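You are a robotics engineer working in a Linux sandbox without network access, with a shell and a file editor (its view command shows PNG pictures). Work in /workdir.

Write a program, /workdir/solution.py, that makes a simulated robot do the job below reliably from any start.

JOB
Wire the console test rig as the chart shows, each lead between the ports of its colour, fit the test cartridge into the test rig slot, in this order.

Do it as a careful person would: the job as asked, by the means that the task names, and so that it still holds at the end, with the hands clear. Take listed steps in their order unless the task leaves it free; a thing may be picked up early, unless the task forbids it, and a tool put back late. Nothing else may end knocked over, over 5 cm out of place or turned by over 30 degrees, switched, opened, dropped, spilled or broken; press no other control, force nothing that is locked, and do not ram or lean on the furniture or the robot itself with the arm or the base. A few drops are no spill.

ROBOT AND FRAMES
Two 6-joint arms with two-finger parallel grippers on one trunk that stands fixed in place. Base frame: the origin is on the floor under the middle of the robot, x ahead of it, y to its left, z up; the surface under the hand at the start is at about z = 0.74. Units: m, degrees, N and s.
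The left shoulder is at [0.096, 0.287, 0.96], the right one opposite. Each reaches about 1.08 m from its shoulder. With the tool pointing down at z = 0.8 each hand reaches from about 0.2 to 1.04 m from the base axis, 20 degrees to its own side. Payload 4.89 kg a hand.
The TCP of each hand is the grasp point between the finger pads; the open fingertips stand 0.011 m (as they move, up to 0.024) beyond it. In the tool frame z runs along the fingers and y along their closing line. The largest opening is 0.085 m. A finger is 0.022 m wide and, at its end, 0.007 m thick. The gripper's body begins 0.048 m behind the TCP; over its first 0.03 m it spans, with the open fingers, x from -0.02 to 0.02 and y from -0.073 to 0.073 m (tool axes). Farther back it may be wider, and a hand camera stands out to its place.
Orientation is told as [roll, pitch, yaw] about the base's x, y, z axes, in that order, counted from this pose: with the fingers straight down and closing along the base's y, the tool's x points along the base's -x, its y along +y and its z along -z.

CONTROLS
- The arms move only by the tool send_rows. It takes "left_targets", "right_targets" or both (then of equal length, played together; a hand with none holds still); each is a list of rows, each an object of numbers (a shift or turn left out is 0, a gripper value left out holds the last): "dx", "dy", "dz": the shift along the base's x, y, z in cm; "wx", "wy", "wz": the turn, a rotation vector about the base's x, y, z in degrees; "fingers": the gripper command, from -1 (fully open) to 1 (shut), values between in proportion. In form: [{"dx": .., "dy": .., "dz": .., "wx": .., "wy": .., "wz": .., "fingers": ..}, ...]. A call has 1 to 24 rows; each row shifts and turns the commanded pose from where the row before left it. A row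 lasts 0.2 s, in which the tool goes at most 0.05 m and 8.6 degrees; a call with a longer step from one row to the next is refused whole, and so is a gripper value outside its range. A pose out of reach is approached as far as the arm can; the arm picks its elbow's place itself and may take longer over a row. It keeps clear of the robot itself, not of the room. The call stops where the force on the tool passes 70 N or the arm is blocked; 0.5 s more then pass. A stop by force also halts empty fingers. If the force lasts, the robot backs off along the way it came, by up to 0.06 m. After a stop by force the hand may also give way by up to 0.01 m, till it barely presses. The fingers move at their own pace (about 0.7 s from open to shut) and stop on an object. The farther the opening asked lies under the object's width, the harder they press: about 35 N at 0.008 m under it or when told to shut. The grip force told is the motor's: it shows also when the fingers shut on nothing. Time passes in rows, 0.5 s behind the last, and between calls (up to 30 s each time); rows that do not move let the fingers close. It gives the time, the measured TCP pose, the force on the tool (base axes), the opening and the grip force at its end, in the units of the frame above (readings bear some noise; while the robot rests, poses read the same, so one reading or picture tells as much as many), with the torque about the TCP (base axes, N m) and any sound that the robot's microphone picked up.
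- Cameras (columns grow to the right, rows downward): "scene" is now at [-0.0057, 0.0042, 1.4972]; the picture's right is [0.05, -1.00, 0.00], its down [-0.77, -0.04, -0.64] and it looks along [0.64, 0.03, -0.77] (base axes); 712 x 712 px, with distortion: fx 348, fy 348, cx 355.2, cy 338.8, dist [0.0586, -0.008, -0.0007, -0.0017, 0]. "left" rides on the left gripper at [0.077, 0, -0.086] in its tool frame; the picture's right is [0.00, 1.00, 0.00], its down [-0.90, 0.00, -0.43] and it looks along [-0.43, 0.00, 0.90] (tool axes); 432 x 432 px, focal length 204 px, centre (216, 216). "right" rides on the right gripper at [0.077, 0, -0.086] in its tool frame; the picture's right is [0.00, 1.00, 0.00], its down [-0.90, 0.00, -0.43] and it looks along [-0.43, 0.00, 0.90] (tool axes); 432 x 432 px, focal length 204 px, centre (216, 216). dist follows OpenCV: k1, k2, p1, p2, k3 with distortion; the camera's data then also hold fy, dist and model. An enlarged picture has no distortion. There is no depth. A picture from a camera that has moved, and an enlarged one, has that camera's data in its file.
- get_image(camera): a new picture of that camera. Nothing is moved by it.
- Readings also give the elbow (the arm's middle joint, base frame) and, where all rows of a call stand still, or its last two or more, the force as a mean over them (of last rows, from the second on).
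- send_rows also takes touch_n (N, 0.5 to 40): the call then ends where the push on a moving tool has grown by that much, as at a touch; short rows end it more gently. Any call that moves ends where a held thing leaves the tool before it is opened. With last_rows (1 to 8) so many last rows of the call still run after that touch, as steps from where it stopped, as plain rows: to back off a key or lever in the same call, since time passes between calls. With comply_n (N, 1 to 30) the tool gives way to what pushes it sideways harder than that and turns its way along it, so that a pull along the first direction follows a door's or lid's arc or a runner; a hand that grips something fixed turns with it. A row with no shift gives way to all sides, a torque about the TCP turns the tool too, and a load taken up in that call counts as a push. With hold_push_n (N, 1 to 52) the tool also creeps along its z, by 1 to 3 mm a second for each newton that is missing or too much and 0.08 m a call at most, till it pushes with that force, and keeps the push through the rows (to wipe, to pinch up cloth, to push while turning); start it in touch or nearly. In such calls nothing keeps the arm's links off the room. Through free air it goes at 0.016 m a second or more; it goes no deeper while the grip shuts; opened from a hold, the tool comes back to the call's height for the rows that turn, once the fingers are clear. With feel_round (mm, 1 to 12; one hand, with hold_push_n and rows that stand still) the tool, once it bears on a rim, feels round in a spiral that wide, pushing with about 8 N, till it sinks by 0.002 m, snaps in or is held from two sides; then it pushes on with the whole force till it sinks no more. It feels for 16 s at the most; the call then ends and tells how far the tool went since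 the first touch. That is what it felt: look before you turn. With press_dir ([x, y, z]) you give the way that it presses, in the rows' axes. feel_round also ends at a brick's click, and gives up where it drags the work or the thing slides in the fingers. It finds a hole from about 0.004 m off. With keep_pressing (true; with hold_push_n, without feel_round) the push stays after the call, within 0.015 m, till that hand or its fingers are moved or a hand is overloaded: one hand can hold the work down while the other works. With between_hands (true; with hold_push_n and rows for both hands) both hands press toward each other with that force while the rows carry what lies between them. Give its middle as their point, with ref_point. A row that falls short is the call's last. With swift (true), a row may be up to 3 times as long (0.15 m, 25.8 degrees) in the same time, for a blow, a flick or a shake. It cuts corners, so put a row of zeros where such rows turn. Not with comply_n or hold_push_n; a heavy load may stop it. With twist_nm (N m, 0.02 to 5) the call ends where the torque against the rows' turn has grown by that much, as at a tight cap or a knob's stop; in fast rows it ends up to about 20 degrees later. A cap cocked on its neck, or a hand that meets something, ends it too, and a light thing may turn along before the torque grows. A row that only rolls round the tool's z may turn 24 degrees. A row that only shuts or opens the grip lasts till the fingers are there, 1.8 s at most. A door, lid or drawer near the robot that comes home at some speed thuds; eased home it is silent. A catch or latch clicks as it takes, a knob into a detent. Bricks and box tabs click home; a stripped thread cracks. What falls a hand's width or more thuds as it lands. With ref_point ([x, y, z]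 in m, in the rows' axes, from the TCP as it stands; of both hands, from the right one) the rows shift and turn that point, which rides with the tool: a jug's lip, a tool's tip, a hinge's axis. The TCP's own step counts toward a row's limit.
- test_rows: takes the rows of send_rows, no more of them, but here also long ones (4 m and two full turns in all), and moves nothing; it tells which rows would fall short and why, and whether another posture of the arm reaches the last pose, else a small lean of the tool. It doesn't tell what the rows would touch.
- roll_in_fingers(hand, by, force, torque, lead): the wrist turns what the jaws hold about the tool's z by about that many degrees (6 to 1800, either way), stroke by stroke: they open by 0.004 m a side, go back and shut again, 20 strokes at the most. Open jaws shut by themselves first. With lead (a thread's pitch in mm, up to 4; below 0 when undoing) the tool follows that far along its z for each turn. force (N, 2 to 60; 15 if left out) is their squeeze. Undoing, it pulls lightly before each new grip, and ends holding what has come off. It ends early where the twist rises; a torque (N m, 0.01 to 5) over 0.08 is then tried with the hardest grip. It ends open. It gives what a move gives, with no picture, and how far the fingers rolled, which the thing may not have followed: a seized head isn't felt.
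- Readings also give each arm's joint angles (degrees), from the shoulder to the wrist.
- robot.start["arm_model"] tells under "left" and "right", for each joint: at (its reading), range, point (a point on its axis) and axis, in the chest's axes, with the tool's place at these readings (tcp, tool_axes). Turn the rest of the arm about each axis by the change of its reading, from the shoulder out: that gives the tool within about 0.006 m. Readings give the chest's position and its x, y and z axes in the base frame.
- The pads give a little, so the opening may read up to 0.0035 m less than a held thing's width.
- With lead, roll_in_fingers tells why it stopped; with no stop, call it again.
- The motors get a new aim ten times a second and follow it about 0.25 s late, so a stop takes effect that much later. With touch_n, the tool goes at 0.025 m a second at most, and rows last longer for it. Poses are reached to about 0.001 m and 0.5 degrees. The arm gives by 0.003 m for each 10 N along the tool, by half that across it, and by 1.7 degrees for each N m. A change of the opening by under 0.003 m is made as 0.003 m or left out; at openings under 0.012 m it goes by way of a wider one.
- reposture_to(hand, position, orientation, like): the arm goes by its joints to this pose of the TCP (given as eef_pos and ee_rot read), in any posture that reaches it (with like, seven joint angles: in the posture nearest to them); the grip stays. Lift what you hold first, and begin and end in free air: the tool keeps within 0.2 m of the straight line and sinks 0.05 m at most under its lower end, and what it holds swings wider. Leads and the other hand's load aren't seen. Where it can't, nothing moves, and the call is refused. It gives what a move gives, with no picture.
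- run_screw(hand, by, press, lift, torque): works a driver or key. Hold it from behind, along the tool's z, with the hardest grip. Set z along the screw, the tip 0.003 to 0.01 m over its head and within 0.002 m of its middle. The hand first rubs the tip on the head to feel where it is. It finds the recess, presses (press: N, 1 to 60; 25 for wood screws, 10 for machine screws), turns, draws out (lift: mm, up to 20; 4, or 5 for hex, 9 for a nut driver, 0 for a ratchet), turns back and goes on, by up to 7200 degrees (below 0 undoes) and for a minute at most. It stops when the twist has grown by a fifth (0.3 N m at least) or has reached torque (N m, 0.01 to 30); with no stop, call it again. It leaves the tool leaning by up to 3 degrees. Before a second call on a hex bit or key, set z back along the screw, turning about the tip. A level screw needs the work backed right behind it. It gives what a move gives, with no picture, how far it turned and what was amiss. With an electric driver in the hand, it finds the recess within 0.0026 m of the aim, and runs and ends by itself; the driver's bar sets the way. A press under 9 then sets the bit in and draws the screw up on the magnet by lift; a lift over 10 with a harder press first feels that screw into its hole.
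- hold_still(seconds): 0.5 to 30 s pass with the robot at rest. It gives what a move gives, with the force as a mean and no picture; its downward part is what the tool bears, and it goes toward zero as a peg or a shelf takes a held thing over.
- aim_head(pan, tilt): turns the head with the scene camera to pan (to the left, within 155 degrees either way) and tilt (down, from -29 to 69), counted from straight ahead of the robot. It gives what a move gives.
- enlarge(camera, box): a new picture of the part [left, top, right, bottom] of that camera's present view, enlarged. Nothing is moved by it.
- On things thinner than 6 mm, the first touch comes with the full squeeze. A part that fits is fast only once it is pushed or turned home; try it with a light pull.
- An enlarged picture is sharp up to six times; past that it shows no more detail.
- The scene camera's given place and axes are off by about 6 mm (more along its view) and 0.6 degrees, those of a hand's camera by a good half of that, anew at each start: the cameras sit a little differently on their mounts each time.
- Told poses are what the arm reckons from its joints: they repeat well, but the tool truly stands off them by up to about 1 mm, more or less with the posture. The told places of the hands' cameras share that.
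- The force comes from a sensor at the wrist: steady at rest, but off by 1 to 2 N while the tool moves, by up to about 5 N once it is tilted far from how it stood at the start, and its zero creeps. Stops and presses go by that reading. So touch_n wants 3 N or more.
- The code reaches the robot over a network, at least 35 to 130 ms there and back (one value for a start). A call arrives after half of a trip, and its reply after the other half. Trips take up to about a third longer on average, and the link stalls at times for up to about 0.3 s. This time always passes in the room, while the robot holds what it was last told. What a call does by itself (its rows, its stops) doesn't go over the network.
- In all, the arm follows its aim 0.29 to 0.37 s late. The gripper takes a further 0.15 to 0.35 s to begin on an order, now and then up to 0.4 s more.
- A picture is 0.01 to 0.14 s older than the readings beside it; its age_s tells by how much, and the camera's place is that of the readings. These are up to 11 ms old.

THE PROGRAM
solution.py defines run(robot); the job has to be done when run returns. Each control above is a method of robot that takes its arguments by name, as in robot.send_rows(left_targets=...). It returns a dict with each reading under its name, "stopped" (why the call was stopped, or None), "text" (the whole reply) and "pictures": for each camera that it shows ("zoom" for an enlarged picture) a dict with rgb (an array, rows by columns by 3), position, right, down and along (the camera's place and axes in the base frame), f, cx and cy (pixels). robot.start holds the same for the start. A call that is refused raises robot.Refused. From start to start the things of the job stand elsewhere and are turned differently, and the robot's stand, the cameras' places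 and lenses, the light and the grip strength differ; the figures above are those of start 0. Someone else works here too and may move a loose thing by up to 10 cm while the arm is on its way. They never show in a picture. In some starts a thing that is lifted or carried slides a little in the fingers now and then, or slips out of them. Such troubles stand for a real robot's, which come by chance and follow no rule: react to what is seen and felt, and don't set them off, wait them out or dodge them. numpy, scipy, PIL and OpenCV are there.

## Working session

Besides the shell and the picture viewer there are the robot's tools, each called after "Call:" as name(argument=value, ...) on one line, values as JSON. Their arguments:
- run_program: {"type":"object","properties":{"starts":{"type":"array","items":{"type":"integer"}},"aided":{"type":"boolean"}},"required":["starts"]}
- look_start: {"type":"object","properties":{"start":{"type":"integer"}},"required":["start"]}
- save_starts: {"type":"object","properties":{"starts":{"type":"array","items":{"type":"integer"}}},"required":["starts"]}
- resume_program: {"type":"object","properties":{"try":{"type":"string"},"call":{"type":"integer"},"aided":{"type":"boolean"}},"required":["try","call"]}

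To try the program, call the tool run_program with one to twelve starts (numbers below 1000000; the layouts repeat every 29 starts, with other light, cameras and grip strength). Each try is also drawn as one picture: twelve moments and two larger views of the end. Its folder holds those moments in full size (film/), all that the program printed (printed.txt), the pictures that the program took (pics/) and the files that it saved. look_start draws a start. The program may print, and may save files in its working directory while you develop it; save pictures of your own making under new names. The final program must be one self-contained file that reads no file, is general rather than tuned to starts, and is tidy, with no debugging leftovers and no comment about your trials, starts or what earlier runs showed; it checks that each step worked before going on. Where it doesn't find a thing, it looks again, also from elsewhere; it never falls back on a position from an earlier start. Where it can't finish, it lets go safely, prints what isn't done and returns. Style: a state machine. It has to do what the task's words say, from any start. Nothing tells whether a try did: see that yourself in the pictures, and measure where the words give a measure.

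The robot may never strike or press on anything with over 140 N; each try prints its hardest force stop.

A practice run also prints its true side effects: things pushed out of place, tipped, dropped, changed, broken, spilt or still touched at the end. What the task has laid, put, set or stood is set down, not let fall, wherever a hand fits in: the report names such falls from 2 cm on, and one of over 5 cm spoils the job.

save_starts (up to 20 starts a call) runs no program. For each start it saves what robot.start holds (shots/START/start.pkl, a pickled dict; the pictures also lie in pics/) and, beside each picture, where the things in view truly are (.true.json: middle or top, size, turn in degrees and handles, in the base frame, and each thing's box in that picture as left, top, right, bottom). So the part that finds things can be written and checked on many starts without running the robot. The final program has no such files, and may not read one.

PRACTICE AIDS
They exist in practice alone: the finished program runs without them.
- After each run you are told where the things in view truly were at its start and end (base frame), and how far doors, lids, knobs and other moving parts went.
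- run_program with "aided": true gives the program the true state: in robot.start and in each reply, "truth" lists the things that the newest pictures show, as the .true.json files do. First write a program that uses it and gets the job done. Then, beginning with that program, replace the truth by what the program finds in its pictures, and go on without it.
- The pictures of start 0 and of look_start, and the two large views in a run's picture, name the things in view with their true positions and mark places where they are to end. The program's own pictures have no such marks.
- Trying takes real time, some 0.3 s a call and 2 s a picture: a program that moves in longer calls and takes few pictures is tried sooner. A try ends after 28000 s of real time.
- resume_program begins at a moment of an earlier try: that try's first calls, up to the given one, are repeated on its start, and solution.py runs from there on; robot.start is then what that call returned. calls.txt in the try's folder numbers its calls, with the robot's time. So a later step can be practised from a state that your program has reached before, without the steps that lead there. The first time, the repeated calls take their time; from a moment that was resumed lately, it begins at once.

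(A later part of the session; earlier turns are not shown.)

```bash
cd /workdir; cat dev/p4_plug.py dev/p4_z_cartridge.py
```

```text
# ------------------------------------------------------------------ finding plugs

SURE = 0.75                # the score from which a match is taken for a plug


@dataclass
class Plug:
    """A plug's pose: the middle of its body's front face and the way its pin points."""
    front: np.ndarray
    yaw: float
    pitch: float = 0.0
    score: float = 0.0     # how well it matched when it was found

    @property
    def axis(self):
        return turn(self.yaw, self.pitch)[:, 0]

    def at(self, ahead):
        """The place on the axis that lies so far ahead of the front face."""
        return self.front + np.multiply.outer(ahead, self.axis)

    def moved(self, ahead=0.0, left=0.0, yaw=0.0, pitch=0.0):
        """The plug shifted along its own axes and turned about the place where it is gripped."""
        middle = self.at(-GRIP_BEHIND) + turn(self.yaw, self.pitch) @ (ahead, left, 0.0)
        yaw, pitch = self.yaw + yaw, self.pitch + pitch
        return Plug(middle + GRIP_BEHIND * turn(yaw, pitch)[:, 0], yaw, pitch, self.score)

    def resting(self):
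        """The plug raised or lowered so that it rests on the bench."""
        behind, radius = np.array(PLUG_PROFILE)
        lowest = (self.at(-behind)[:, 2] - radius * np.cos(np.radians(self.pitch))).min()
        return Plug(self.front + (BENCH_Z - lowest) * Z, self.yaw, self.pitch, self.score)

    def outline(self, eye):
        """Places on the body's outline as seen from the eye, and the way out at each.

        The first RIM_POINTS of them lie on the rim of the front face.
        """
        axis, sight = self.axis, unit(self.front - eye)
        side = unit(np.cross(axis, sight))
        ahead, radial = np.cross(sight, side), np.cross(side, axis)
        slant = radial @ ahead
        angle = np.arccos(np.linspace(-0.8, 0.8, RIM_POINTS))[:, None]
        rim = self.front + PLUG_RADIUS * (np.cos(angle) * side + np.sin(angle) * radial * np.sign(slant))
        rim_out = np.cos(angle) * abs(slant) * side + np.sin(angle) * ahead
        behind = np.linspace(0.001, PLUG_LENGTH - 0.001, 24)
        across = np.outer(np.interp(behind, *PLUG_PROFILE), side)
        return (np.vstack([rim, self.at(-behind) + across, self.at(-behind) - across]),
                np.vstack([rim_out / np.linalg.norm(rim_out, axis=1, keepdims=True), [side] * 24, [-side] * 24]))


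def find_edges(view, colour, places, outward, reach):
    """Where the colour ends within `reach` of an outline.

    Gives which outline points have such an edge, and for these its pixel and the way
    out in metres per pixel.
    """
    offsets = np.linspace(-reach, reach, 25)
    profiles = view.sample(view.colours[colour], places[:, None] + offsets[:, None] * outward[:, None])
    found = (profiles[:, :3].mean(axis=1) > 0.6) & (profiles[:, -3:].mean(axis=1) < 0.35)
    edges = places + outward * reach * (2 * profiles.mean(axis=1, keepdims=True) - 1)
    pixels = view.project(edges)
    steps = (view.project(edges + 0.001 * outward) - pixels) / 0.001
    return found, pixels[found], (steps / (steps ** 2).sum(axis=1, keepdims=True))[found]


def fit_plug(guess, colour, view, leeway, reaches=(0.003, 0.002, 0.0015)):
    """Fit a plug's outline to a view; `leeway` (ahead, left, yaw) bounds softly how far it may move.

    Gives the plug and the shares of its rim and of its sides that the view bears out.
    """
    pixel_size = np.linalg.norm(guess.front - view.position) / view.f      # colours bleed by about a pixel
    scale = np.r_[leeway, pixel_size]
    values = np.zeros(len(scale))

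    def placed(values):
        ahead, left, yaw, bleed = values * scale
        plug = guess.moved(ahead, left, yaw)
        places, outward = plug.outline(view.position)
        return plug, places + bleed * outward, outward

    def misses(values, found, pixels, ways):
        return ((pixels - view.project(placed(values)[1][found])) * ways).sum(axis=1)

    def errors(values, *edges):
        edge_errors = misses(values, *edges) / 0.0004
        return np.r_[edge_errors / (1 + edge_errors ** 2) ** 0.25, values]

    for reach in reaches:
        edges = find_edges(view, colour, *placed(values)[1:], reach)
        values = least_squares(errors, values, args=edges, max_nfev=8).x
    borne_out = edges[0].copy()
    borne_out[borne_out] = abs(misses(values, *edges)) < 0.0008
    return placed(values)[0], borne_out[:RIM_POINTS].mean(), borne_out[RIM_POINTS:].mean()


def fit_ends(guess, colour, view, resting=False):
    """Shift a plug along its axis and pitch it, so that its body ends where a view shows it to.

    The view is from above and behind, where the length that shows depends much on the pitch.
    """
    step, marked = 0.0002, np.array([0.0025, 0.004])       # half widths that mark the tail and the front
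    ahead, left = np.arange(-275, 110) * step, np.arange(-25, 26) * step
    image = view.colours["grey" if colour in ("white", "black") else colour]
    strip = view.sample(image, guess.at(ahead)[:, None] + np.outer(left, turn(guess.yaw)[:, 1]))
    middle = np.searchsorted(ahead, -PLUG_LENGTH / 2)
    excess = strip.sum(axis=1) * step / 2 - np.where(ahead < ahead[middle], *marked)
    totals = np.cumsum(np.clip(excess, -0.0004, 0.0004))
    ends = view.project(guess.at(ahead[[totals[:middle].argmin(), middle + totals[middle:].argmax()]]))
    heights = np.sqrt(np.array([0.003, PLUG_RADIUS]) ** 2 - marked ** 2)
    marks = np.array([(-BODY_LENGTH[colour], 0.0, -heights[0]), (0.0, 0.0, heights[1])])

    def placed(values):
        plug = guess.moved(ahead=values[0] / 1000, pitch=values[1])
        return plug.resting() if resting else plug

    def misses(values):
        plug = placed(values)
        return (view.project(plug.front + marks @ turn(plug.yaw, plug.pitch).T) - ends).ravel()

    return placed(least_squares(misses, np.zeros(2), bounds=((-25, -30), (25, 20))).x)


class Plan:
    """A view of the bench round a place, redrawn from above with one cell to the millimetre."""

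    def __init__(self, view, place, half=200):
        steps = np.arange(-half, half + 1) * 0.001
        self.view = view
        self.places = point(place[0], place[1], LYING_Z) + steps[:, None, None] * X + steps[None, :, None] * Y
        self.seen = view.sample((~view.covered_by(RIG)).astype(np.float32), self.places) > 0.99
        self.colours = {name: view.sample(image, self.places) * self.seen
                        for name, image in view.colours.items()}
        other = (self.colours["bench"] < 0.5).astype(np.uint8)
        wide = cv2.morphologyEx(other, cv2.MORPH_OPEN, disc(31))
        self.clutter = (cv2.morphologyEx(other, cv2.MORPH_OPEN, disc(3)) > wide) & self.seen

    def likeness(self, colour, cells, yaw):
        """How well a plug matches that has the middle of its thick part at each cell."""
        ahead, left = np.mgrid[-42:24:2, -10:11:2].reshape(2, -1) * 0.001
        beyond = abs(left) - np.interp(-ahead, *PLUG_PROFILE)
        alongside = (ahead < 0) & (ahead > -PLUG_LENGTH)
        tip = PIN_LENGTH[colour]
        parts = ((colour, 1.0, alongside & (beyond < -0.0005)),
                 (colour, -0.6, alongside & (beyond > 0.0015) & (beyond < 0.005)),
                 (colour, -0.4, (ahead > 0.003) & (ahead < 0.007) & (abs(left) > 0.003) & (beyond < 0.001)),
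                 (colour, -0.2, (ahead > tip + 0.003) & (beyond < -0.001)),
                 ("yellow", 0.2, (ahead > 0.003) & (ahead < tip) & (left == 0)))
        offsets = np.column_stack([ahead + 0.01, left]) @ turn(yaw)[:2, :2].T * 1000
        score = 0.0
        for name, weight, part in parts:
            at = np.clip(cells[:, None] + offsets[part].round().astype(int), 0, len(self.places) - 1)
            score += weight * self.colours[name][at[..., 0], at[..., 1]].mean(axis=1)
        return score

    def plugs(self, colour):
        """The plugs of a colour that lie on the bench, the clearest first."""
        cells = np.argwhere(cv2.erode(self.pieces(colour), disc(7)))
        if not len(cells):
            return []
        yaws = np.arange(-180.0, 180.0, 6.0)
        scores = np.array([self.likeness(colour, cells, yaw) for yaw in yaws])
        plugs = []
        while scores.max() > 0.75 and len(plugs) < 3:
            best_yaw, best_cell = np.unravel_index(scores.argmax(), scores.shape)
            guess = Plug(self.places[tuple(cells[best_cell])], yaws[best_yaw], 0.0, scores.max()).moved(ahead=0.01)
            plug, rim, sides = fit_plug(guess, colour, self.view, (0.003, 0.002, 6.0))
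            LOG('cand', colour, scores.max(), rim, sides, plug)
            plug.score = (guess.score + sides + min(2 * rim, 1.0)) / 3
            plugs.append(plug)
            ahead, left, _ = ((self.places[tuple(cells.T)] - guess.front) @ turn(guess.yaw)).T
            scores[:, (abs(ahead + 0.012) < 0.025) & (abs(left) < 0.008)] = 0
        return sorted(plugs, key=lambda plug: -plug.score)

    def pieces(self, colour):
        """The cells of a colour's lead, without the fringes of other things."""
        mask = ((self.colours[colour] > 0.5) & self.clutter).astype(np.uint8)
        return cv2.morphologyEx(mask, cv2.MORPH_OPEN, disc(3))

    def lead_across(self, colour):
        """The colour of a lead that lies across this one and cuts it in two, or None."""
        count, labels, stats, _ = cv2.connectedComponentsWithStats(self.pieces(colour))
        near_pieces = np.zeros(labels.shape, np.uint8)
        for piece in range(1, count):
            if stats[piece, cv2.CC_STAT_AREA] > 100:
                near_pieces += cv2.dilate((labels == piece).astype(np.uint8), disc(15))
        amounts = {other: self.pieces(other)[near_pieces > 1].sum() for other in PORTS if other != colour}
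        other = max(amounts, key=amounts.get)
        return other if amounts[other] > 8 else None

    def room_beside(self, plug):
        """How far from a plug's axis the bench is clear where the fingers are to stand."""
        ahead, left, _ = ((self.places[self.clutter] - plug.at(-GRIP_BEHIND)) @ turn(plug.yaw)).T
        beside = (abs(ahead) < FINGER_WIDTH / 2 + 0.001) & (abs(left) > PLUG_RADIUS + 0.003)
        return np.sort(np.r_[abs(left[beside]), [0.03] * 5])[4]



# ------------------------------------------------------------------ finding the cartridge

CARTRIDGE_CORNERS = box_points((-CARTRIDGE_SIZE / 2, CARTRIDGE_SIZE / 2))
# Parts of the labelled face, in the cartridge's axes: the label, and the purple above and below it.
LABEL = ((-0.006, -0.024, 0.003), (-0.006, 0.024, 0.021))
ABOVE_LABEL = ((-0.006, -0.024, 0.027), (-0.006, 0.024, 0.028))
BELOW_LABEL = ((-0.006, -0.024, -0.012), (-0.006, 0.024, -0.004))


@dataclass
class Cartridge:
    """The cartridge's pose. Fitted in the slot, it has the axes of the rig."""
    middle: np.ndarray
    axes: np.ndarray
    label_seen: bool = False       # if not, it may be half turned about any of its axes

    def places(self, own_places):
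        return self.middle + own_places @ self.axes.T

    def shows_in(self, view):
        inside = self.places(0.7 * box_points((-CARTRIDGE_SIZE / 2, CARTRIDGE_SIZE / 2), 7))
        return view.sample(view.colours["purple"], inside[None]).mean() > 0.3

    def label_contrast(self, view):
        """How clearly a view shows the label where it should be, up to 1."""
        if unit(self.middle - view.position) @ self.axes[:, 0] < 0.2:
            return 0.0
        label, *round_it = (view.sample(view.colours["purple"], self.places(box_points(part, 12))[None]).mean()
                            for part in (LABEL, ABOVE_LABEL, BELOW_LABEL))
        return min(round_it) - label

    def turned_by_label(self, views):
        """The cartridge with its axes set by the label, if one of the views shows that."""
        turns = [Cartridge(self.middle, self.axes * (a, b, a * b), True) for a, b in product((1, -1), repeat=2)]
        contrasts = [max(map(cartridge.label_contrast, views)) for cartridge in turns]
        return turns[np.argmax(contrasts)] if max(contrasts) > 0.35 else self


def cartridge_pixels(view):
    """The pixels of the cartridge in a view, or None."""
    pixels = largest_patch(view.colours["purple"] > 0.5)
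    return pixels if len(pixels) > 200 else None


def fit_cartridge(views):
    """Fit the cartridge's box to its silhouettes in two or more views. None if it doesn't fit."""
    angles = np.radians(np.arange(0, 360, 10))
    ways = np.array([np.cos(angles), np.sin(angles)])
    extents = [(cartridge_pixels(view) @ ways).max(axis=0) + 1.0 for view in views]
    across = [np.eye(3) - np.outer(ray, ray)
              for ray in (view.ray(cartridge_pixels(view).mean(axis=0)) for view in views)]
    middle = np.linalg.lstsq(sum(across), sum(a @ view.position for a, view in zip(across, views)), rcond=None)[0]

    def misses(middle, axes):
        corners = middle + CARTRIDGE_CORNERS @ np.swapaxes(axes, -1, -2)
        return np.concatenate([((view.project(corners) @ ways).max(axis=-2) - extent)
                               * np.linalg.norm(middle - view.position) / view.f
                               for view, extent in zip(views, extents)], axis=-1)

    def errors(values):
        """A silhouette may well fall short of the box, where that is hidden or dark, but not go beyond it."""
        miss = misses(values[:3] / 30, Rotation.from_rotvec(values[3:]).as_matrix()) / 0.0005
        return np.where(miss > 0, np.sqrt(np.log1p(miss ** 2)), miss / (1 + miss ** 2) ** 0.25)

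    turns = Rotation.from_euler("xyz", list(product(range(0, 180, 15), repeat=3)), degrees=True)
    likely = np.argsort((misses(middle, turns.as_matrix()) ** 2).sum(axis=1))[:24:3]
    best = min((least_squares(errors, np.r_[middle * 30, turns[i].as_rotvec()], max_nfev=40) for i in likely),
               key=lambda fit: fit.cost)
    cartridge = Cartridge(best.x[:3] / 30, Rotation.from_rotvec(best.x[3:]).as_matrix())
    miss = misses(cartridge.middle, cartridge.axes)
    LOG('cartfit', len(views), (abs(miss) < 0.001).mean(), miss.min(), best.cost)
    return cartridge.turned_by_label(views) if (abs(miss) < 0.001).mean() > 0.6 and miss.min() > -0.002 else None
```

```bash
cd /workdir; cat dev/p5_hand.py dev/p5_z_grasp.py
```

```text
# ------------------------------------------------------------------ the hands

def fingertip(opening):
    """How far the fingertips stand beyond the TCP at an opening."""
    return FINGERTIP - FINGER_LINK + np.sqrt(FINGER_LINK ** 2 - (opening / 2 - 0.006) ** 2)


@cache
def tool_places(opening):
    """Places that fill the gripper at an opening, in the tool frame."""
    fingers, knuckles = opening / 2 + 0.016, min(opening / 2 + 0.039, 0.073)
    boxes = (((-0.011, -fingers, -0.016), (0.011, fingers, fingertip(opening))),
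             ((-0.020, -knuckles, -0.045), (0.020, knuckles, fingertip(opening) - 0.040)), *TOOL_BODY)
    return np.vstack([box_points(box, 7) for box in boxes])


@dataclass
class Pose:
    """A pose of the TCP."""
    position: np.ndarray
    yaw: float = 0.0
    pitch: float = 0.0

    @property
    def axes(self):
        return tool_axes(self.yaw, self.pitch)

    def shifted(self, shift):
        return Pose(self.position + shift, self.yaw, self.pitch)

    def at_least(self, z):
        return self.shifted(max(z - self.position[2], 0.0) * Z)

    def carries(self, places):
        """Where places given in the tool frame lie."""
        return self.position + places @ self.axes.T

    def backed_off(self, distance):
        return self.shifted(-distance * self.axes[:, 2])

    def clearance(self, boxes=RIG, opening=2 * PLUG_RADIUS):
        """How far the tool stands from the boxes."""
        places = self.carries(tool_places(opening))
        return min(np.linalg.norm(places - np.clip(places, *box), axis=1).min() for box in boxes)


def pose_with(tool_place, place, yaw, pitch):
    """The pose that brings a place in the tool frame to `place`."""
    return Pose(place - tool_axes(yaw, pitch) @ tool_place, yaw, pitch)


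class Hand:
    """One arm with its gripper and camera, and the rig frame as this arm measures it."""

    def __init__(self, robot, name):
        self.robot, self.name = robot, name
        self.side = 1 if name == "left" else -1
        self.reply = robot.start
        self.sounds = ""           # what was heard since this was last cleared
        self.frame, self.mount = Frame(), np.zeros(6)
        self.aim = position, axes = self.measured()
        camera = View(robot.start["pictures"][name], self.frame)
        self.size, self.focal, self.centre = len(camera.rgb), camera.f, camera.centre + 0.5
        self.eye, self.eye_axes = (camera.position - position) @ axes, axes.T @ camera.axes

    # ---- readings

    def read(self, key):
        return np.array(self.reply[f"{self.name}_{key}"])

    def measured(self):
        """The TCP's measured position and axes."""
        axes = Rotation.from_euler("xyz", self.read("ee_rot"), degrees=True).as_matrix()
        return self.frame.to_rig(self.read("eef_pos")), self.frame.axes.T @ axes @ POINTING_DOWN

    def as_pose(self, position, axes):
        """A pose whose yaw is counted as far round as the wrist is turned."""
        yaw = np.degrees(np.arctan2(-axes[0, 1], axes[1, 1]))
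        pitch = np.degrees(np.arctan2((turn(yaw).T @ axes)[0, 2], -axes[2, 2]))
        joints = self.read("joint angles")
        wrist = self.side * (joints[6] - joints[0]) - self.frame.yaw
        return Pose(position, wrist + wrap(yaw - wrist), pitch)

    @property
    def pose(self):
        """The commanded pose, which rows count from."""
        return self.as_pose(*self.aim)

    @property
    def actual(self):
        return self.as_pose(*self.measured())

    @property
    def width(self):
        return float(self.read("gripper_width"))

    def set_frame(self, frame):
        position, axes = self.aim
        self.aim = frame.to_rig(self.frame.to_base(position)), frame.axes.T @ self.frame.axes @ axes
        self.frame = frame

    # ---- reach

    def bearing(self, pose):
        """The heading of the arm's plane (base frame), and how far out and up the wrist is in it."""
        wrist = self.frame.to_base(pose.carries(-0.242 * Z)) - point(0.06, 0.42 * self.side, 0.96)
        out = np.sqrt(max(wrist[0] ** 2 + wrist[1] ** 2 - 0.133 ** 2, 1e-6))
        heading = np.arctan2(wrist[1], wrist[0]) + self.side * np.arctan2(0.133, out)
        return np.degrees(heading), out, wrist[2]

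    def reaches(self, pose):
        heading, out, up = self.bearing(pose)
        plane = turn(heading)
        link = unit(np.cross(self.frame.axes @ pose.axes[:, 2], plane[:, 1])) @ plane
        return np.hypot(out - 0.1 * link[0], up - 0.1 * link[2]) < 0.802

    def within_wrist_range(self, pose):
        """The pose, with its yaw turned by whole turns into the wrist's range."""
        middle = self.bearing(pose)[0] - self.frame.yaw
        return Pose(pose.position, middle + wrap(pose.yaw - middle), pose.pitch)

    def leaning(self, tool_place, place, yaw, least_pitch):
        """The most upright pose in reach that brings a place in the tool frame to `place`."""
        poses = [pose_with(tool_place, place, yaw, pitch) for pitch in np.arange(least_pitch, 56.0, 5.0)]
        return next(filter(self.reaches, poses), poses[-1])

    # ---- moving

    def send(self, rows, **options):
        for first in range(0, len(rows), 24):
            self.reply = self.robot.send_rows(**{f"{self.name}_targets": rows[first:first + 24]}, **options)
            self.sounds += self.reply["text"].partition("heard:")[2].partition("\n")[0]
            if self.reply["stopped"]:
                return False
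        return True

    def path(self, poses, speed, smoothing):
        """Poses, one to a row, along straight lines through the given ones."""
        corners = [np.r_[pose.position, pose.yaw, pose.pitch] for pose in (self.pose, *poses)]
        steps = [corners[0]] * (smoothing - 1)
        for start, end in zip(corners, corners[1:]):
            count = max(np.linalg.norm((end - start)[:3]) / (speed * ROW_TIME),
                        np.linalg.norm((end - start)[3:]) / 8.0, 1.0)
            steps += list(np.linspace(start, end, int(np.ceil(count)) + 1)[1:])
        steps += [corners[-1]] * (smoothing - 1)
        means = np.lib.stride_tricks.sliding_window_view(steps, smoothing, axis=0).mean(axis=-1)
        return [Pose(mean[:3], *mean[3:]) for mean in means]

    def move(self, *poses, speed=0.22, smoothing=1, opening=None, **options):
        """Go through the poses. False if the call was stopped or fell short.

        A smoothing of several rows starts and ends gently and rounds the corners.
        """
        position, axes = start = self.aim
        rows = []
        for pose in self.path(poses, speed, smoothing):
            shift = self.frame.axes @ (pose.position - position) * 100
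            spin = self.frame.axes @ Rotation.from_matrix(pose.axes @ axes.T).as_rotvec(degrees=True)
            rows.append(dict(zip(("dx", "dy", "dz", "wx", "wy", "wz"), map(float, np.r_[shift, spin]))))
            position, axes = pose.position, pose.axes
        if opening is not None:
            rows[0]["fingers"] = self.fingers(opening)
        finished = self.send(rows, **options)
        reached, reached_axes = self.measured()
        on_course = Rotation.from_matrix(reached_axes @ axes.T).magnitude() < np.radians(3)
        feels = "touch_n" in options
        LOG('move', self.name, finished, self.reply['stopped'], reached - position, np.degrees(Rotation.from_matrix(reached_axes @ axes.T).magnitude()), poses[-1], options)
        if finished and on_course and (feels or np.linalg.norm(reached - position) < 0.008):
            self.aim = position, axes
            return True
        if feels and on_course:
            line = unit(position - start[0])
            self.aim = start[0] + line * ((reached - start[0]) @ line), axes
        else:
            self.aim = reached, reached_axes
        return False

    def shift(self, shift, **options):
        return self.move(self.pose.shifted(shift), **options)

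    def settle(self):
        """Let the arm come to rest, and count further rows from where it then is."""
        self.send([{"dx": 0.0}])
        LOG('settle', self.measured()[0] - self.aim[0], Rotation.from_matrix(self.measured()[1] @ self.aim[1].T).as_rotvec(degrees=True))
        self.aim = self.measured()

    def feel_in(self, way, force):
        """Press the held thing along a way, and feel round with it till it sinks in."""
        self.send([{"dx": 0.0}] * 5, hold_push_n=force, feel_round=5, press_dir=(self.frame.axes @ way).tolist())
        self.aim = self.measured()

    def is_fast(self, way_out):
        """Whether the held thing has snapped in, and holds against a light pull."""
        if "snap" not in self.sounds:
            return False
        self.sounds = ""
        if not self.reply["stopped"]:
            self.move(self.actual, speed=0.02)
        gave_way = self.shift(0.008 * way_out, speed=0.003, touch_n=4)
        return not gave_way and "pop" not in self.sounds

    def travel(self, pose, *then, **options):
        """Go to a pose by way of the free air over the rig."""
        here = self.pose
        rise = [here.at_least(TRAVEL_Z)] if here.position[2] < TRAVEL_Z - 0.01 else []
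        over = [pose.at_least(TRAVEL_Z)] if pose.position[2] < TRAVEL_Z - 0.01 else []
        return self.move(*filter(self.reaches, rise + over), pose, *then, **options)

    def park(self):
        self.travel(Pose(self.frame.to_rig(point(0.42, 0.55 * self.side, 1.12)), -self.frame.yaw))

    @staticmethod
    def fingers(opening):
        return float(np.clip(1 - 2 * opening / MAX_OPENING, -1, 1))

    def grip(self, opening):
        self.send([{"fingers": self.fingers(opening)}])

    # ---- seeing

    def look(self, place, size):
        """An enlarged view, `size` pixels of the camera's picture wide, round a place."""
        position, axes = self.aim
        local = ((place - position) @ axes - self.eye) @ self.eye_axes - self.mount[:3]
        middle = np.clip(self.centre + self.focal * local[:2] / local[2], size / 2, self.size - size / 2)
        box = [float(v) for v in np.r_[middle - size / 2, middle + size / 2]]
        picture = self.robot.enlarge(camera=self.name, box=box)["pictures"]["zoom"]
        return View(picture, self.frame, self.mount)

    def viewpoint(self, place, distance, yaw=0.0, least_pitch=0.0):
        """A pose from which the camera sees a place clear of the fingers."""
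        return self.leaning(self.eye + distance * Z, place, yaw, least_pitch)


# ------------------------------------------------------------------ holding things

@dataclass
class Hold:
    """How a plug sits in the fingers."""
    front: np.ndarray      # the middle of its front face, in the tool frame
    level: float           # the tool's pitch at which it is level

    @classmethod
    def of(cls, plug, pose):
        return cls((plug.front - pose.position) @ pose.axes, pose.pitch - plug.pitch)

    @classmethod
    def usual(cls, pitch):
        """The hold of a plug that lay flat while the fingers stood on the bench."""
        lean = np.radians(pitch)
        depth = FINGERTIP - (PLUG_RADIUS - FINGER_WIDTH / 2 * np.sin(lean)) / np.cos(lean)
        return cls(depth * Z + GRIP_BEHIND * tool_axes(0.0, pitch)[0], pitch)

    def plug(self, pose):
        return Plug(pose.carries(self.front), pose.yaw, pose.pitch - self.level)

    def pose(self, front, yaw=0.0, nose_up=0.0):
        return pose_with(self.front, front, yaw, self.level + nose_up)


@dataclass
class Grasp:
    """A way to take the cartridge, and to stand it on one of its narrow sides."""
    pose: Pose
    width: float           # of the cartridge between the fingers
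    foot: np.ndarray       # the middle of that side, in the tool frame
    level: float           # the tool's pitch at which that side is down
    slot_yaw: float        # the tool's yaw at which the cartridge goes into the slot; None if it can't

    @property
    def opening(self):
        return min(self.width + 0.014, MAX_OPENING)

    def standing(self, place, yaw):
        return pose_with(self.foot, place, yaw, self.level)


def ways_to_turn(cartridge):
    """Ways to take the cartridge and bring it nearer to upright, the best first.

    Each is the tool's yaw, its pitch at taking and at standing, the cartridge's axis between
    the fingers, and the axis that is to point up, with its sign.
    """
    ways = []
    for (closing, upward), side, sign in product(((0, 2), (1, 2), (0, 1), (2, 1)), (1, -1), (1, -1)):
        across = side * cartridge.axes[:, closing]
        if abs(across[2]) > 0.35:
            continue
        yaw = np.degrees(np.arctan2(-across[0], across[1]))
        ahead, _, up = sign * cartridge.axes[:, upward] @ turn(yaw)
        lean = np.degrees(np.arctan2(-ahead, up))
        if abs(lean) < 3:
            lean = 0.0
        turns_left = 1 if upward == 1 else 2 if sign < 0 and cartridge.label_seen else 0
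        for level in range(-50, 51, 5):
            if abs(lean + level) <= 55:
                fits_slot = cartridge.label_seen and (closing, turns_left, level) == (0, 0, 0)
                cost = (turns_left, not fits_slot, max(abs(level), abs(lean + level)) + abs(yaw) / 90)
                slot_yaw = -90.0 * side if fits_slot else None
                ways.append((cost, (yaw, lean + level, level, closing, upward, sign, slot_yaw)))
    return [way for _, way in sorted(ways, key=lambda entry: entry[0])]


def grasps(cartridge, hand):
    """The grasps that the hand can make clear of the rig and the bench, the best first."""
    for yaw, pitch, level, closing, upward, sign, slot_yaw in ways_to_turn(cartridge):
        along = tool_axes(yaw, pitch)[:, 2]
        width = CARTRIDGE_SIZE[closing]
        entry = cartridge.middle - along / abs(2 * along @ cartridge.axes / CARTRIDGE_SIZE).max()
        foot = cartridge.middle - sign * cartridge.axes[:, upward] * CARTRIDGE_SIZE[upward] / 2
        for depth in np.arange(0.021, 0.003 if closing else 0.011, -0.002):
            pose = hand.within_wrist_range(pose_with(fingertip(width) * Z, entry + depth * along, yaw, pitch))
            grasp = Grasp(pose, width, (foot - pose.position) @ pose.axes * (1, 0, 1), level, slot_yaw)
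            if not (hand.reaches(pose) and hand.reaches(pose.backed_off(0.05))):
                break
            if min(pose.backed_off(back).clearance(WIRED_RIG, grasp.opening) for back in (0.0, 0.02, 0.04)) > 0.003:
                yield grasp
                break
```

```bash
cd /workdir; sed -n 1,400p dev/p6_job.py
```

```text
# ------------------------------------------------------------------ the job

LANE_X = -0.080            # leads are carried and laid along this strip in front of the rig
HANG_Z = 1.100             # a lead that is held this high hangs clear of the bench
HOVER_Z = 0.815            # a plug that is held this high passes over the seated ones
LANDING = 0.175            # a laid lead's free plug ends about this far from the seated one
WIDE_OPENING = 0.024
NARROW_ROOM = 0.0155       # the least room beside a plug's axis in which the fingers fit
MAX_TURNS = 14             # how often the work on one lead, or on the cartridge, may be taken up
FREE_SPOT = point(0.040, 0.520, BENCH_Z)       # beside the rig, and clear once the leads are wired


@dataclass
class Lead:
    """What is known of one lead."""
    colour: str
    seated: list           # the ports (their y) in which its plugs sit
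    place: np.ndarray = None
    turns: int = 0
    has_waited: bool = False

    @property
    def least_pitch(self):
        """The gripper has to lean back farther from the monitor, which is tall."""
        return 15.0 if self.colour == "blue" else 5.0

    @property
    def free_ports(self):
        return [y for y in PORTS[self.colour] if y not in self.seated]


class Job:
    """The state machine. Each state is a method that does one step and returns the next state."""

    def __init__(self, robot):
        self.robot = robot
        self.hands = Hand(robot, "left"), Hand(robot, "right")
        self.leads = [Lead(colour, []) for colour in ("white", "red", "yellow", "black", "blue")]
        self.scene_frame = Frame()
        self.hand = None           # the hand at work; the other one is parked
        self.lead = None           # the lead at work
        self.plug = None           # its plug that is to be taken
        self.hold = None           # how that plug sits in the fingers
        self.port = None           # the y of the port that it goes to
        self.trail = None          # the side of that port (1: left) on which the rest of the lead lies
        self.pushes = 0            # how often it has been pushed in vain
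        self.redone = []           # the ports whose plugs looked loose and were put in anew
        self.cartridge_place = np.mean(STORED_CARTRIDGE, axis=0)
        self.cartridge = None      # its pose as last seen
        self.grasp = None          # how it sits in the fingers
        self.cartridge_turns = 0
        self.surveys = 0
        self.trouble = None

    def run(self):
        state = self.survey
        while state:
            LOG('state', state.__name__, self)
            try:
                state = state()
            except self.robot.Refused as refusal:
                state = None if state == self.give_up else self.fail(f"a call was refused ({refusal})")

    def fail(self, trouble):
        self.trouble = trouble
        return self.give_up

    def use(self, hand):
        """Make a hand the one at work (or none), with the other one out of the way."""
        if self.hand and self.hand is not hand:
            self.hand.park()
        self.hand = hand

    def hand_for(self, *poses):
        """A hand that reaches the poses, if possible the one at work, else the nearer one."""
        able = [hand for hand in self.hands if all(map(hand.reaches, poses))]
        if self.hand in able:
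            return self.hand
        return min(able or self.hands, key=lambda hand: hand.bearing(poses[0])[1])

    # ---- finding the rig

    def scene_view(self, place, size):
        """An enlarged view of the head's camera round a place. Both hands should be parked."""
        whole = View(self.robot.get_image(camera="scene")["pictures"]["scene"], self.scene_frame)
        middle = np.clip(whole.project(place), size / 2, len(whole.rgb) - size / 2)
        box = [float(v) for v in np.r_[middle - size / 2, middle + size / 2]]
        return View(self.robot.enlarge(camera="scene", box=box)["pictures"]["zoom"], self.scene_frame)

    def survey(self):
        """Find the rig roughly with the head's camera."""
        self.surveys += 1
        if self.surveys > 4:
            return self.fail("the rig was not found")
        for hand in self.hands:
            hand.park()
        self.hand, self.scene_frame = None, Frame()
        for attempt, (pan, x, size) in enumerate(((0, 0.68, 320), (0, 0.68, 240), (15, 0.6, 400), (-15, 0.8, 400))):
            if attempt:
                self.robot.aim_head(pan=pan, tilt=48)
            frame = find_rig(self.scene_view(point(x, x * np.tan(np.radians(pan)), PORT_Z), size))
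            if frame:
                self.scene_frame = frame
                return self.calibrate
        return self.survey

    def calibrate(self):
        """With each hand, measure the rig's place and the camera's mount from views of the ports."""
        for hand in self.hands:
            self.use(hand)
            hand.set_frame(self.scene_frame)
            for distance, pitch in ((0.26, 25), (0.32, 20), (0.24, 35)):
                hand.travel(hand.viewpoint(port_at(0.015), distance, 0.0, pitch), opening=MAX_OPENING)
                frame = find_rig(hand.look(port_at(0.015), 300))
                if frame:
                    break
            else:
                return self.survey
            hand.set_frame(hand.frame.then(frame))
            sightings = []
            for y, yaw, pitch in ((0.0, 0, 45), (0.1, -35, 30), (0.1, 35, 30), (-0.05, 0, 20)):
                middle = port_at(y * hand.side + 0.02)
                hand.move(hand.viewpoint(middle, 0.22, yaw * hand.side, pitch).shifted(-0.02 * X))
                view = hand.look(middle, 240)
                found = [(port, find_port(view, port)) for ports in PORTS.values() for port in ports]
                sightings += [(view.picture, port, pixel) for port, pixel in found if pixel is not None]
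            if len(sightings) < 6:
                return self.survey
            frame, mount, misses = adjust(hand.frame, sightings)
            LOG('calib', hand.name, frame, mount, misses)
            if np.median(misses) > 0.0008:
                return self.survey
            hand.set_frame(frame)
            hand.mount = mount
            hand.grip(WIDE_OPENING)
        self.spot_leads()
        return self.choose_lead

    def spot_leads(self):
        """Note roughly where the leads' loose plugs lie, with the head's camera."""
        self.use(None)
        places = [point(0.0, y, BENCH_Z) for y in (0.5, 0.0, -0.5)]
        plans = [Plan(self.scene_view(place, 220), place, half=360) for place in places]
        for lead in self.leads:
            plugs = [plug for plan in plans for plug in plan.plugs(lead.colour)] if lead.free_ports else []
            if plugs:
                lead.place = max(plugs, key=lambda plug: plug.score).front
            LOG('spot', lead.colour, lead.place)

    # ---- taking a plug

    def choose_lead(self):
        """Take up the first lead that is not yet wired."""
        self.lead = next((lead for lead in self.leads if lead.free_ports), None)
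        if not self.lead:
            return self.check_wiring
        self.lead.turns += 1
        if self.lead.turns > MAX_TURNS:
            return self.fail(f"the {self.lead.colour} lead could not be plugged in")
        return self.find_plug

    def search_places(self):
        """Places at which to look for the lead's loose plugs, the likeliest first."""
        if self.lead.place is not None:
            yield self.lead.place
        self.spot_leads()
        if self.lead.place is not None:
            yield self.lead.place
        if not self.lead.seated:
            for side in (1, -1):
                for x, y in ((0.22, 0.50), (0.02, 0.56), (-0.18, 0.54), (LANE_X, 0.30), (LANE_X, 0.08)):
                    yield point(x, y * side, LYING_Z)

    def find_plug(self):
        """Look down on the lead and choose the plug to take and the port for it."""
        lead = self.lead
        for place in self.search_places():
            middle = point(place[0] - (0.02 if lead.seated else 0.07), place[1], BENCH_Z)
            self.use(self.hand_for(Pose(middle + 0.15 * Z), *self.port_poses()))
            self.hand.travel(self.hand.viewpoint(middle, 0.23 if lead.seated else 0.28), opening=WIDE_OPENING)
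            plan = Plan(self.hand.look(middle + 0.02 * X, 230), middle)
            plugs = [plug for plug in plan.plugs(lead.colour) if plug.score > SURE]
            LOG('found', plugs, plan)
            if plugs:
                break
        else:
            return self.lay_anew() if lead.seated else self.fail(f"the {lead.colour} lead was not found")
        lead.place = plugs[0].front
        plugs = [plug for plug in plugs if self.hold_for(plug)]
        self.plug = max(plugs, key=lambda plug: self.ease(plug, plan), default=None)
        is_free = self.plug and plan.room_beside(self.plug) >= NARROW_ROOM
        if lead.seated:
            return self.take_plug if is_free else self.lay_anew()
        on_top = plan.lead_across(lead.colour)
        if (on_top or not is_free) and not lead.has_waited and self.let_go_first(on_top, plan):
            return self.choose_lead
        return self.take_plug if self.plug else self.fail(f"no {lead.colour} plug is in reach")

    def lay_anew(self):
        """The lead's free plug can't be taken where it is: the seated one has to come out."""
        self.port = self.lead.seated[0]
        return self.unplug

    def port_poses(self):
        """Poses that the hand needs to put the lead's second plug in; none for the first."""
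        if not self.lead.seated:
            return []
        y = self.lead.free_ports[0]
        return [Hold.usual(15.0).pose(port_at(y)), Pose(point(LANE_X, y, HOVER_Z), 80.0, 10.0)]

    def let_go_first(self, on_top, plan):
        """Put the lead behind the loose lead that is in its way. False if there is none."""
        others = [lead for lead in self.leads if lead is not self.lead and not lead.seated]
        near = np.linalg.norm(plan.places - self.lead.place, axis=-1) < 0.04
        for other in others:
            if other.colour == on_top or (not on_top and plan.pieces(other.colour)[near].sum() > 100):
                self.leads.remove(other)
                self.leads.insert(self.leads.index(self.lead), other)
                self.lead.has_waited = True
                return True
        return False

    def hold_for(self, plug):
        """The most upright hold with which the hand can take a plug, or None."""
        for pitch in np.arange(self.lead.least_pitch + max(plug.pitch, 0.0), 41.0, 5.0):
            pose = self.grasp_pose(plug, Hold.usual(pitch))
            if all(self.hand.reaches(pose.shifted(z * Z)) for z in (0.0, 0.05)) and pose.clearance() > 0.003:
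                return Hold.usual(pitch)
        return None

    def grasp_pose(self, plug, hold):
        return self.hand.within_wrist_range(hold.pose(point(*plug.front[:2], LYING_Z), plug.yaw))

    def ease(self, plug, plan):
        """Plugs with room beside them are the easier to take, then those nearer the rig's middle."""
        return min(plan.room_beside(plug), 0.02) - 0.0003 * self.hold_for(plug).level - 0.01 * abs(plug.front[1])

    def take_plug(self):
        """Look at the plug from close by, stand the fingers on the bench beside it and grip it."""
        hand, colour = self.hand, self.lead.colour
        hand.travel(self.grasp_pose(self.plug, self.hold_for(self.plug)).shifted(0.05 * Z))
        close = hand.look(self.plug.at(-0.012), 110)
        plug, _, _ = fit_plug(self.plug, colour, close, (0.003, 0.002, 4.0))
        plug = fit_ends(plug, colour, close, resting=True)
        plug, rim, sides = fit_plug(plug, colour, close, (0.0001, 0.001, 3.0), (0.0015,))
        LOG('close', self.plug, plug, rim, sides, close)
        hold = self.hold_for(plug)
        if rim < 0.2 or sides < 0.5 or not hold:
            return self.choose_lead
        room = Plan(close, plug.front, half=50).room_beside(plug)
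        opening = np.clip(2 * (room - FINGER_THICKNESS - 0.002), 0.017, WIDE_OPENING)
        pose = self.grasp_pose(plug, hold)
        hand.move(pose.shifted(0.014 * Z), speed=0.12, opening=opening)
        hand.settle()
        hand.move(pose.shifted(0.008 * Z), pose.shifted(-0.004 * Z), speed=0.015, touch_n=4)
        hand.grip(0.0)
        self.hold = Hold.of(plug, hand.actual)
        self.hold.front[1] = 0.0
        self.pushes = 0
        LOG('gripped', plug, room, hand.actual.position - pose.position, hand.width, self.hold)
        if not self.holds_plug():
            return self.put_down
        return self.raise_plug if self.lead.seated else self.lay_lead

    def raise_plug(self):
        """Lift the second plug of a lead over the seated ones."""
        self.port = self.lead.free_ports[0]
        self.trail = np.sign(self.lead.seated[0] - self.port)
        self.hand.shift((HOVER_Z + 0.015 - self.hold.plug(self.hand.pose).front[2]) * Z, speed=0.12)
        return self.check_hold

    def holds_plug(self):
        return 0.009 < self.hand.width < 0.0145

    def put_down(self):
        """Set down on the bench whatever the fingers hold, and let go."""
        hand = self.hand
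        if hand.width > 0.002:
            pose = hand.pose
            if pose.position[2] > BOARD_Z + FINGERTIP:
                pose = self.hold.pose(point(LANE_X, pose.position[1] + 0.04 * self.trail, LYING_Z), -45 * self.trail)
                hand.move(pose.at_least(hand.pose.position[2]), pose.shifted(0.02 * Z), speed=0.12)
                hand.move(pose.shifted(0.005 * Z), pose.shifted(-0.003 * Z), speed=0.012, touch_n=4)
            self.lead.place = pose.position
        hand.grip(WIDE_OPENING)
        hand.shift(0.06 * Z, speed=0.1)
        self.hold = None
        return self.choose_lead

    # ---- laying a lead

    def choose_port(self):
        """Choose the first plug's port, and the side on which the free plug lands clear of wired leads."""
        wired = [PORTS[lead.colour] for lead in self.leads if not lead.free_ports]

        def cost(choice):
            port, trail = choice
            landing = port + trail * LANDING
            room = min([max(landing - left, right - landing) for left, right in wired] + [0.045])
            has_to_cross = (sum(PORTS[self.lead.colour]) - 2 * port) * trail < 0
            reached = (self.hand.reaches(self.hold.pose(port_at(port)))
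                       and self.hand.reaches(Pose(point(LANE_X, port + 0.05 * trail, HOVER_Z), -80.0 * trail, 10.0))
                       and self.hand.reaches(self.hanging(LANE_X, port + trail * 0.22)))
            return -max(room, 0.0) + 0.01 * has_to_cross + 0.005 * (trail != self.hand.side) + (not reached)

        self.port, self.trail = min(((port, trail) for port in self.lead.free_ports for trail in (1, -1)), key=cost)

    def hanging(self, x, y, z=HANG_Z):
        return self.hand.leaning(self.hold.front, point(x, y, z), 0.0, self.hold.level)

    def lay_lead(self):
        """Lift the lead clear, carry it round the board and lay its free end along the lane."""
        hand = self.hand
        self.choose_port()
        start = self.hold.plug(hand.pose).front
        x, y, _ = start - 0.03 * X
        lane = LANE_X + 0.04
        if x > BOARD[0][0] - 0.04 and abs(y) > BOARD[1][1] - 0.1:
            y = np.sign(y) * max(abs(y), BOARD[1][1] + 0.06)
        hand.move(hand.pose.shifted(0.05 * Z), self.hanging(x, y), speed=0.16, smoothing=5)
        landing = self.port + 0.22 * self.trail
        if self.holds_plug():
            hand.move(self.hanging(lane, y), self.hanging(lane, landing), smoothing=5)
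        if not self.holds_plug():
            return self.recover
        self.lead.place = point(LANE_X - 0.02, self.port + LANDING * self.trail, LYING_Z)
        LOG('hang', self)
        hand.move(self.hanging(lane, landing - 0.03 * self.trail, 1.0),
                  self.hanging(lane - 0.01, landing - 0.10 * self.trail, 0.91), speed=0.1, smoothing=3)
        return self.check_hold

    def recover(self):
        """The plug has left the fingers: look for it where it fell."""
        if not self.lead.seated:
            self.lead.place = point(*self.hand.pose.position[:2], LYING_Z) - 0.04 * X
        self.hand.move(self.hand.pose.at_least(TRAVEL_Z), opening=WIDE_OPENING)
        self.hold = None
        return self.choose_lead

    # ---- putting a plug in

    def check_hold(self):
        """Point the plug along the lane, where the bench is behind it, and see how it sits."""
        hand, colour = self.hand, self.lead.colour
        place = point(LANE_X, self.port + 0.03 * self.trail, HOVER_Z)
        hand.move(pose_with(self.hold.front, place, -80.0 * self.trail, 10.0), speed=0.12)
        if not self.holds_plug():
            return self.recover
        guess = self.hold.plug(hand.actual)
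        view = hand.look(guess.at(-0.015), 80)
        plug = fit_ends(guess, colour, view)
        _, rim, sides = fit_plug(plug, colour, view, (0.001, 0.001, 1.0))
        LOG('inhand', guess, plug, rim, sides, view, self)
        self.hold = Hold.of(plug, hand.actual)
        stands_out = self.hold.pose(port_at(self.port)).clearance() > 0.001
        return self.sight_port if stands_out else self.put_down

    def sight_port(self):
        """See the port from close by, for the rig may have shifted."""
        hand, port = self.hand, port_at(self.port)
        for side in (self.trail, -self.trail):
            hand.move(pose_with(self.hold.front, point(-0.045, self.port + 0.06 * side, HOVER_Z), 0.0, 20.0), speed=0.12)
            view = hand.look(port, 90)
            pixel = find_port(view, self.port)
            LOG('port', None if pixel is None else view.at_height(pixel, PORT_Z) - port)
            if pixel is not None:
                hand.set_frame(hand.frame.then(Frame(view.at_height(pixel, PORT_Z) - port)))
                return self.push_plug
        self.put_down()
        return self.choose_lead if self.sight_slot() else self.survey

    def push_plug(self):
        """Push the plug home: straight at first, and after a miss by feel. Then try it with a light pull."""
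        hand = self.hand
        port, pin = port_at(self.port), PIN_LENGTH[self.lead.colour]
        nose_up = (1.0, 4.0, 8.0)[self.pushes]
        tip = self.hold.front + pin * tool_axes(0.0, self.hold.level)[0]

        def tip_at(x):
            return pose_with(tip, port + x * X, 0.0, self.hold.level + nose_up)

        before = tip_at(-0.012)
        hand.move(before.shifted((HOVER_Z - PORT_Z) * Z), before, speed=0.08)
        hand.settle()
        hand.move(tip_at(-0.003), speed=0.03)
        if not self.holds_plug():
            return self.recover
        hand.sounds = ""
        if self.pushes:
            hand.feel_in(X, 24)
        else:
            hand.move(tip_at(pin + 0.012), speed=0.008, touch_n=22)
        LOG('pushed', hand.sounds, self.hold.plug(hand.actual).front - port, hand.read('force'), self)
        if hand.is_fast(-X):
            return self.release_plug
        hand.shift(-(pin + 0.012) * X, speed=0.03)
        hand.shift((HOVER_Z - PORT_Z) * Z, speed=0.08)
        self.pushes += 1
        return self.check_hold if self.pushes < 3 else self.put_down
```

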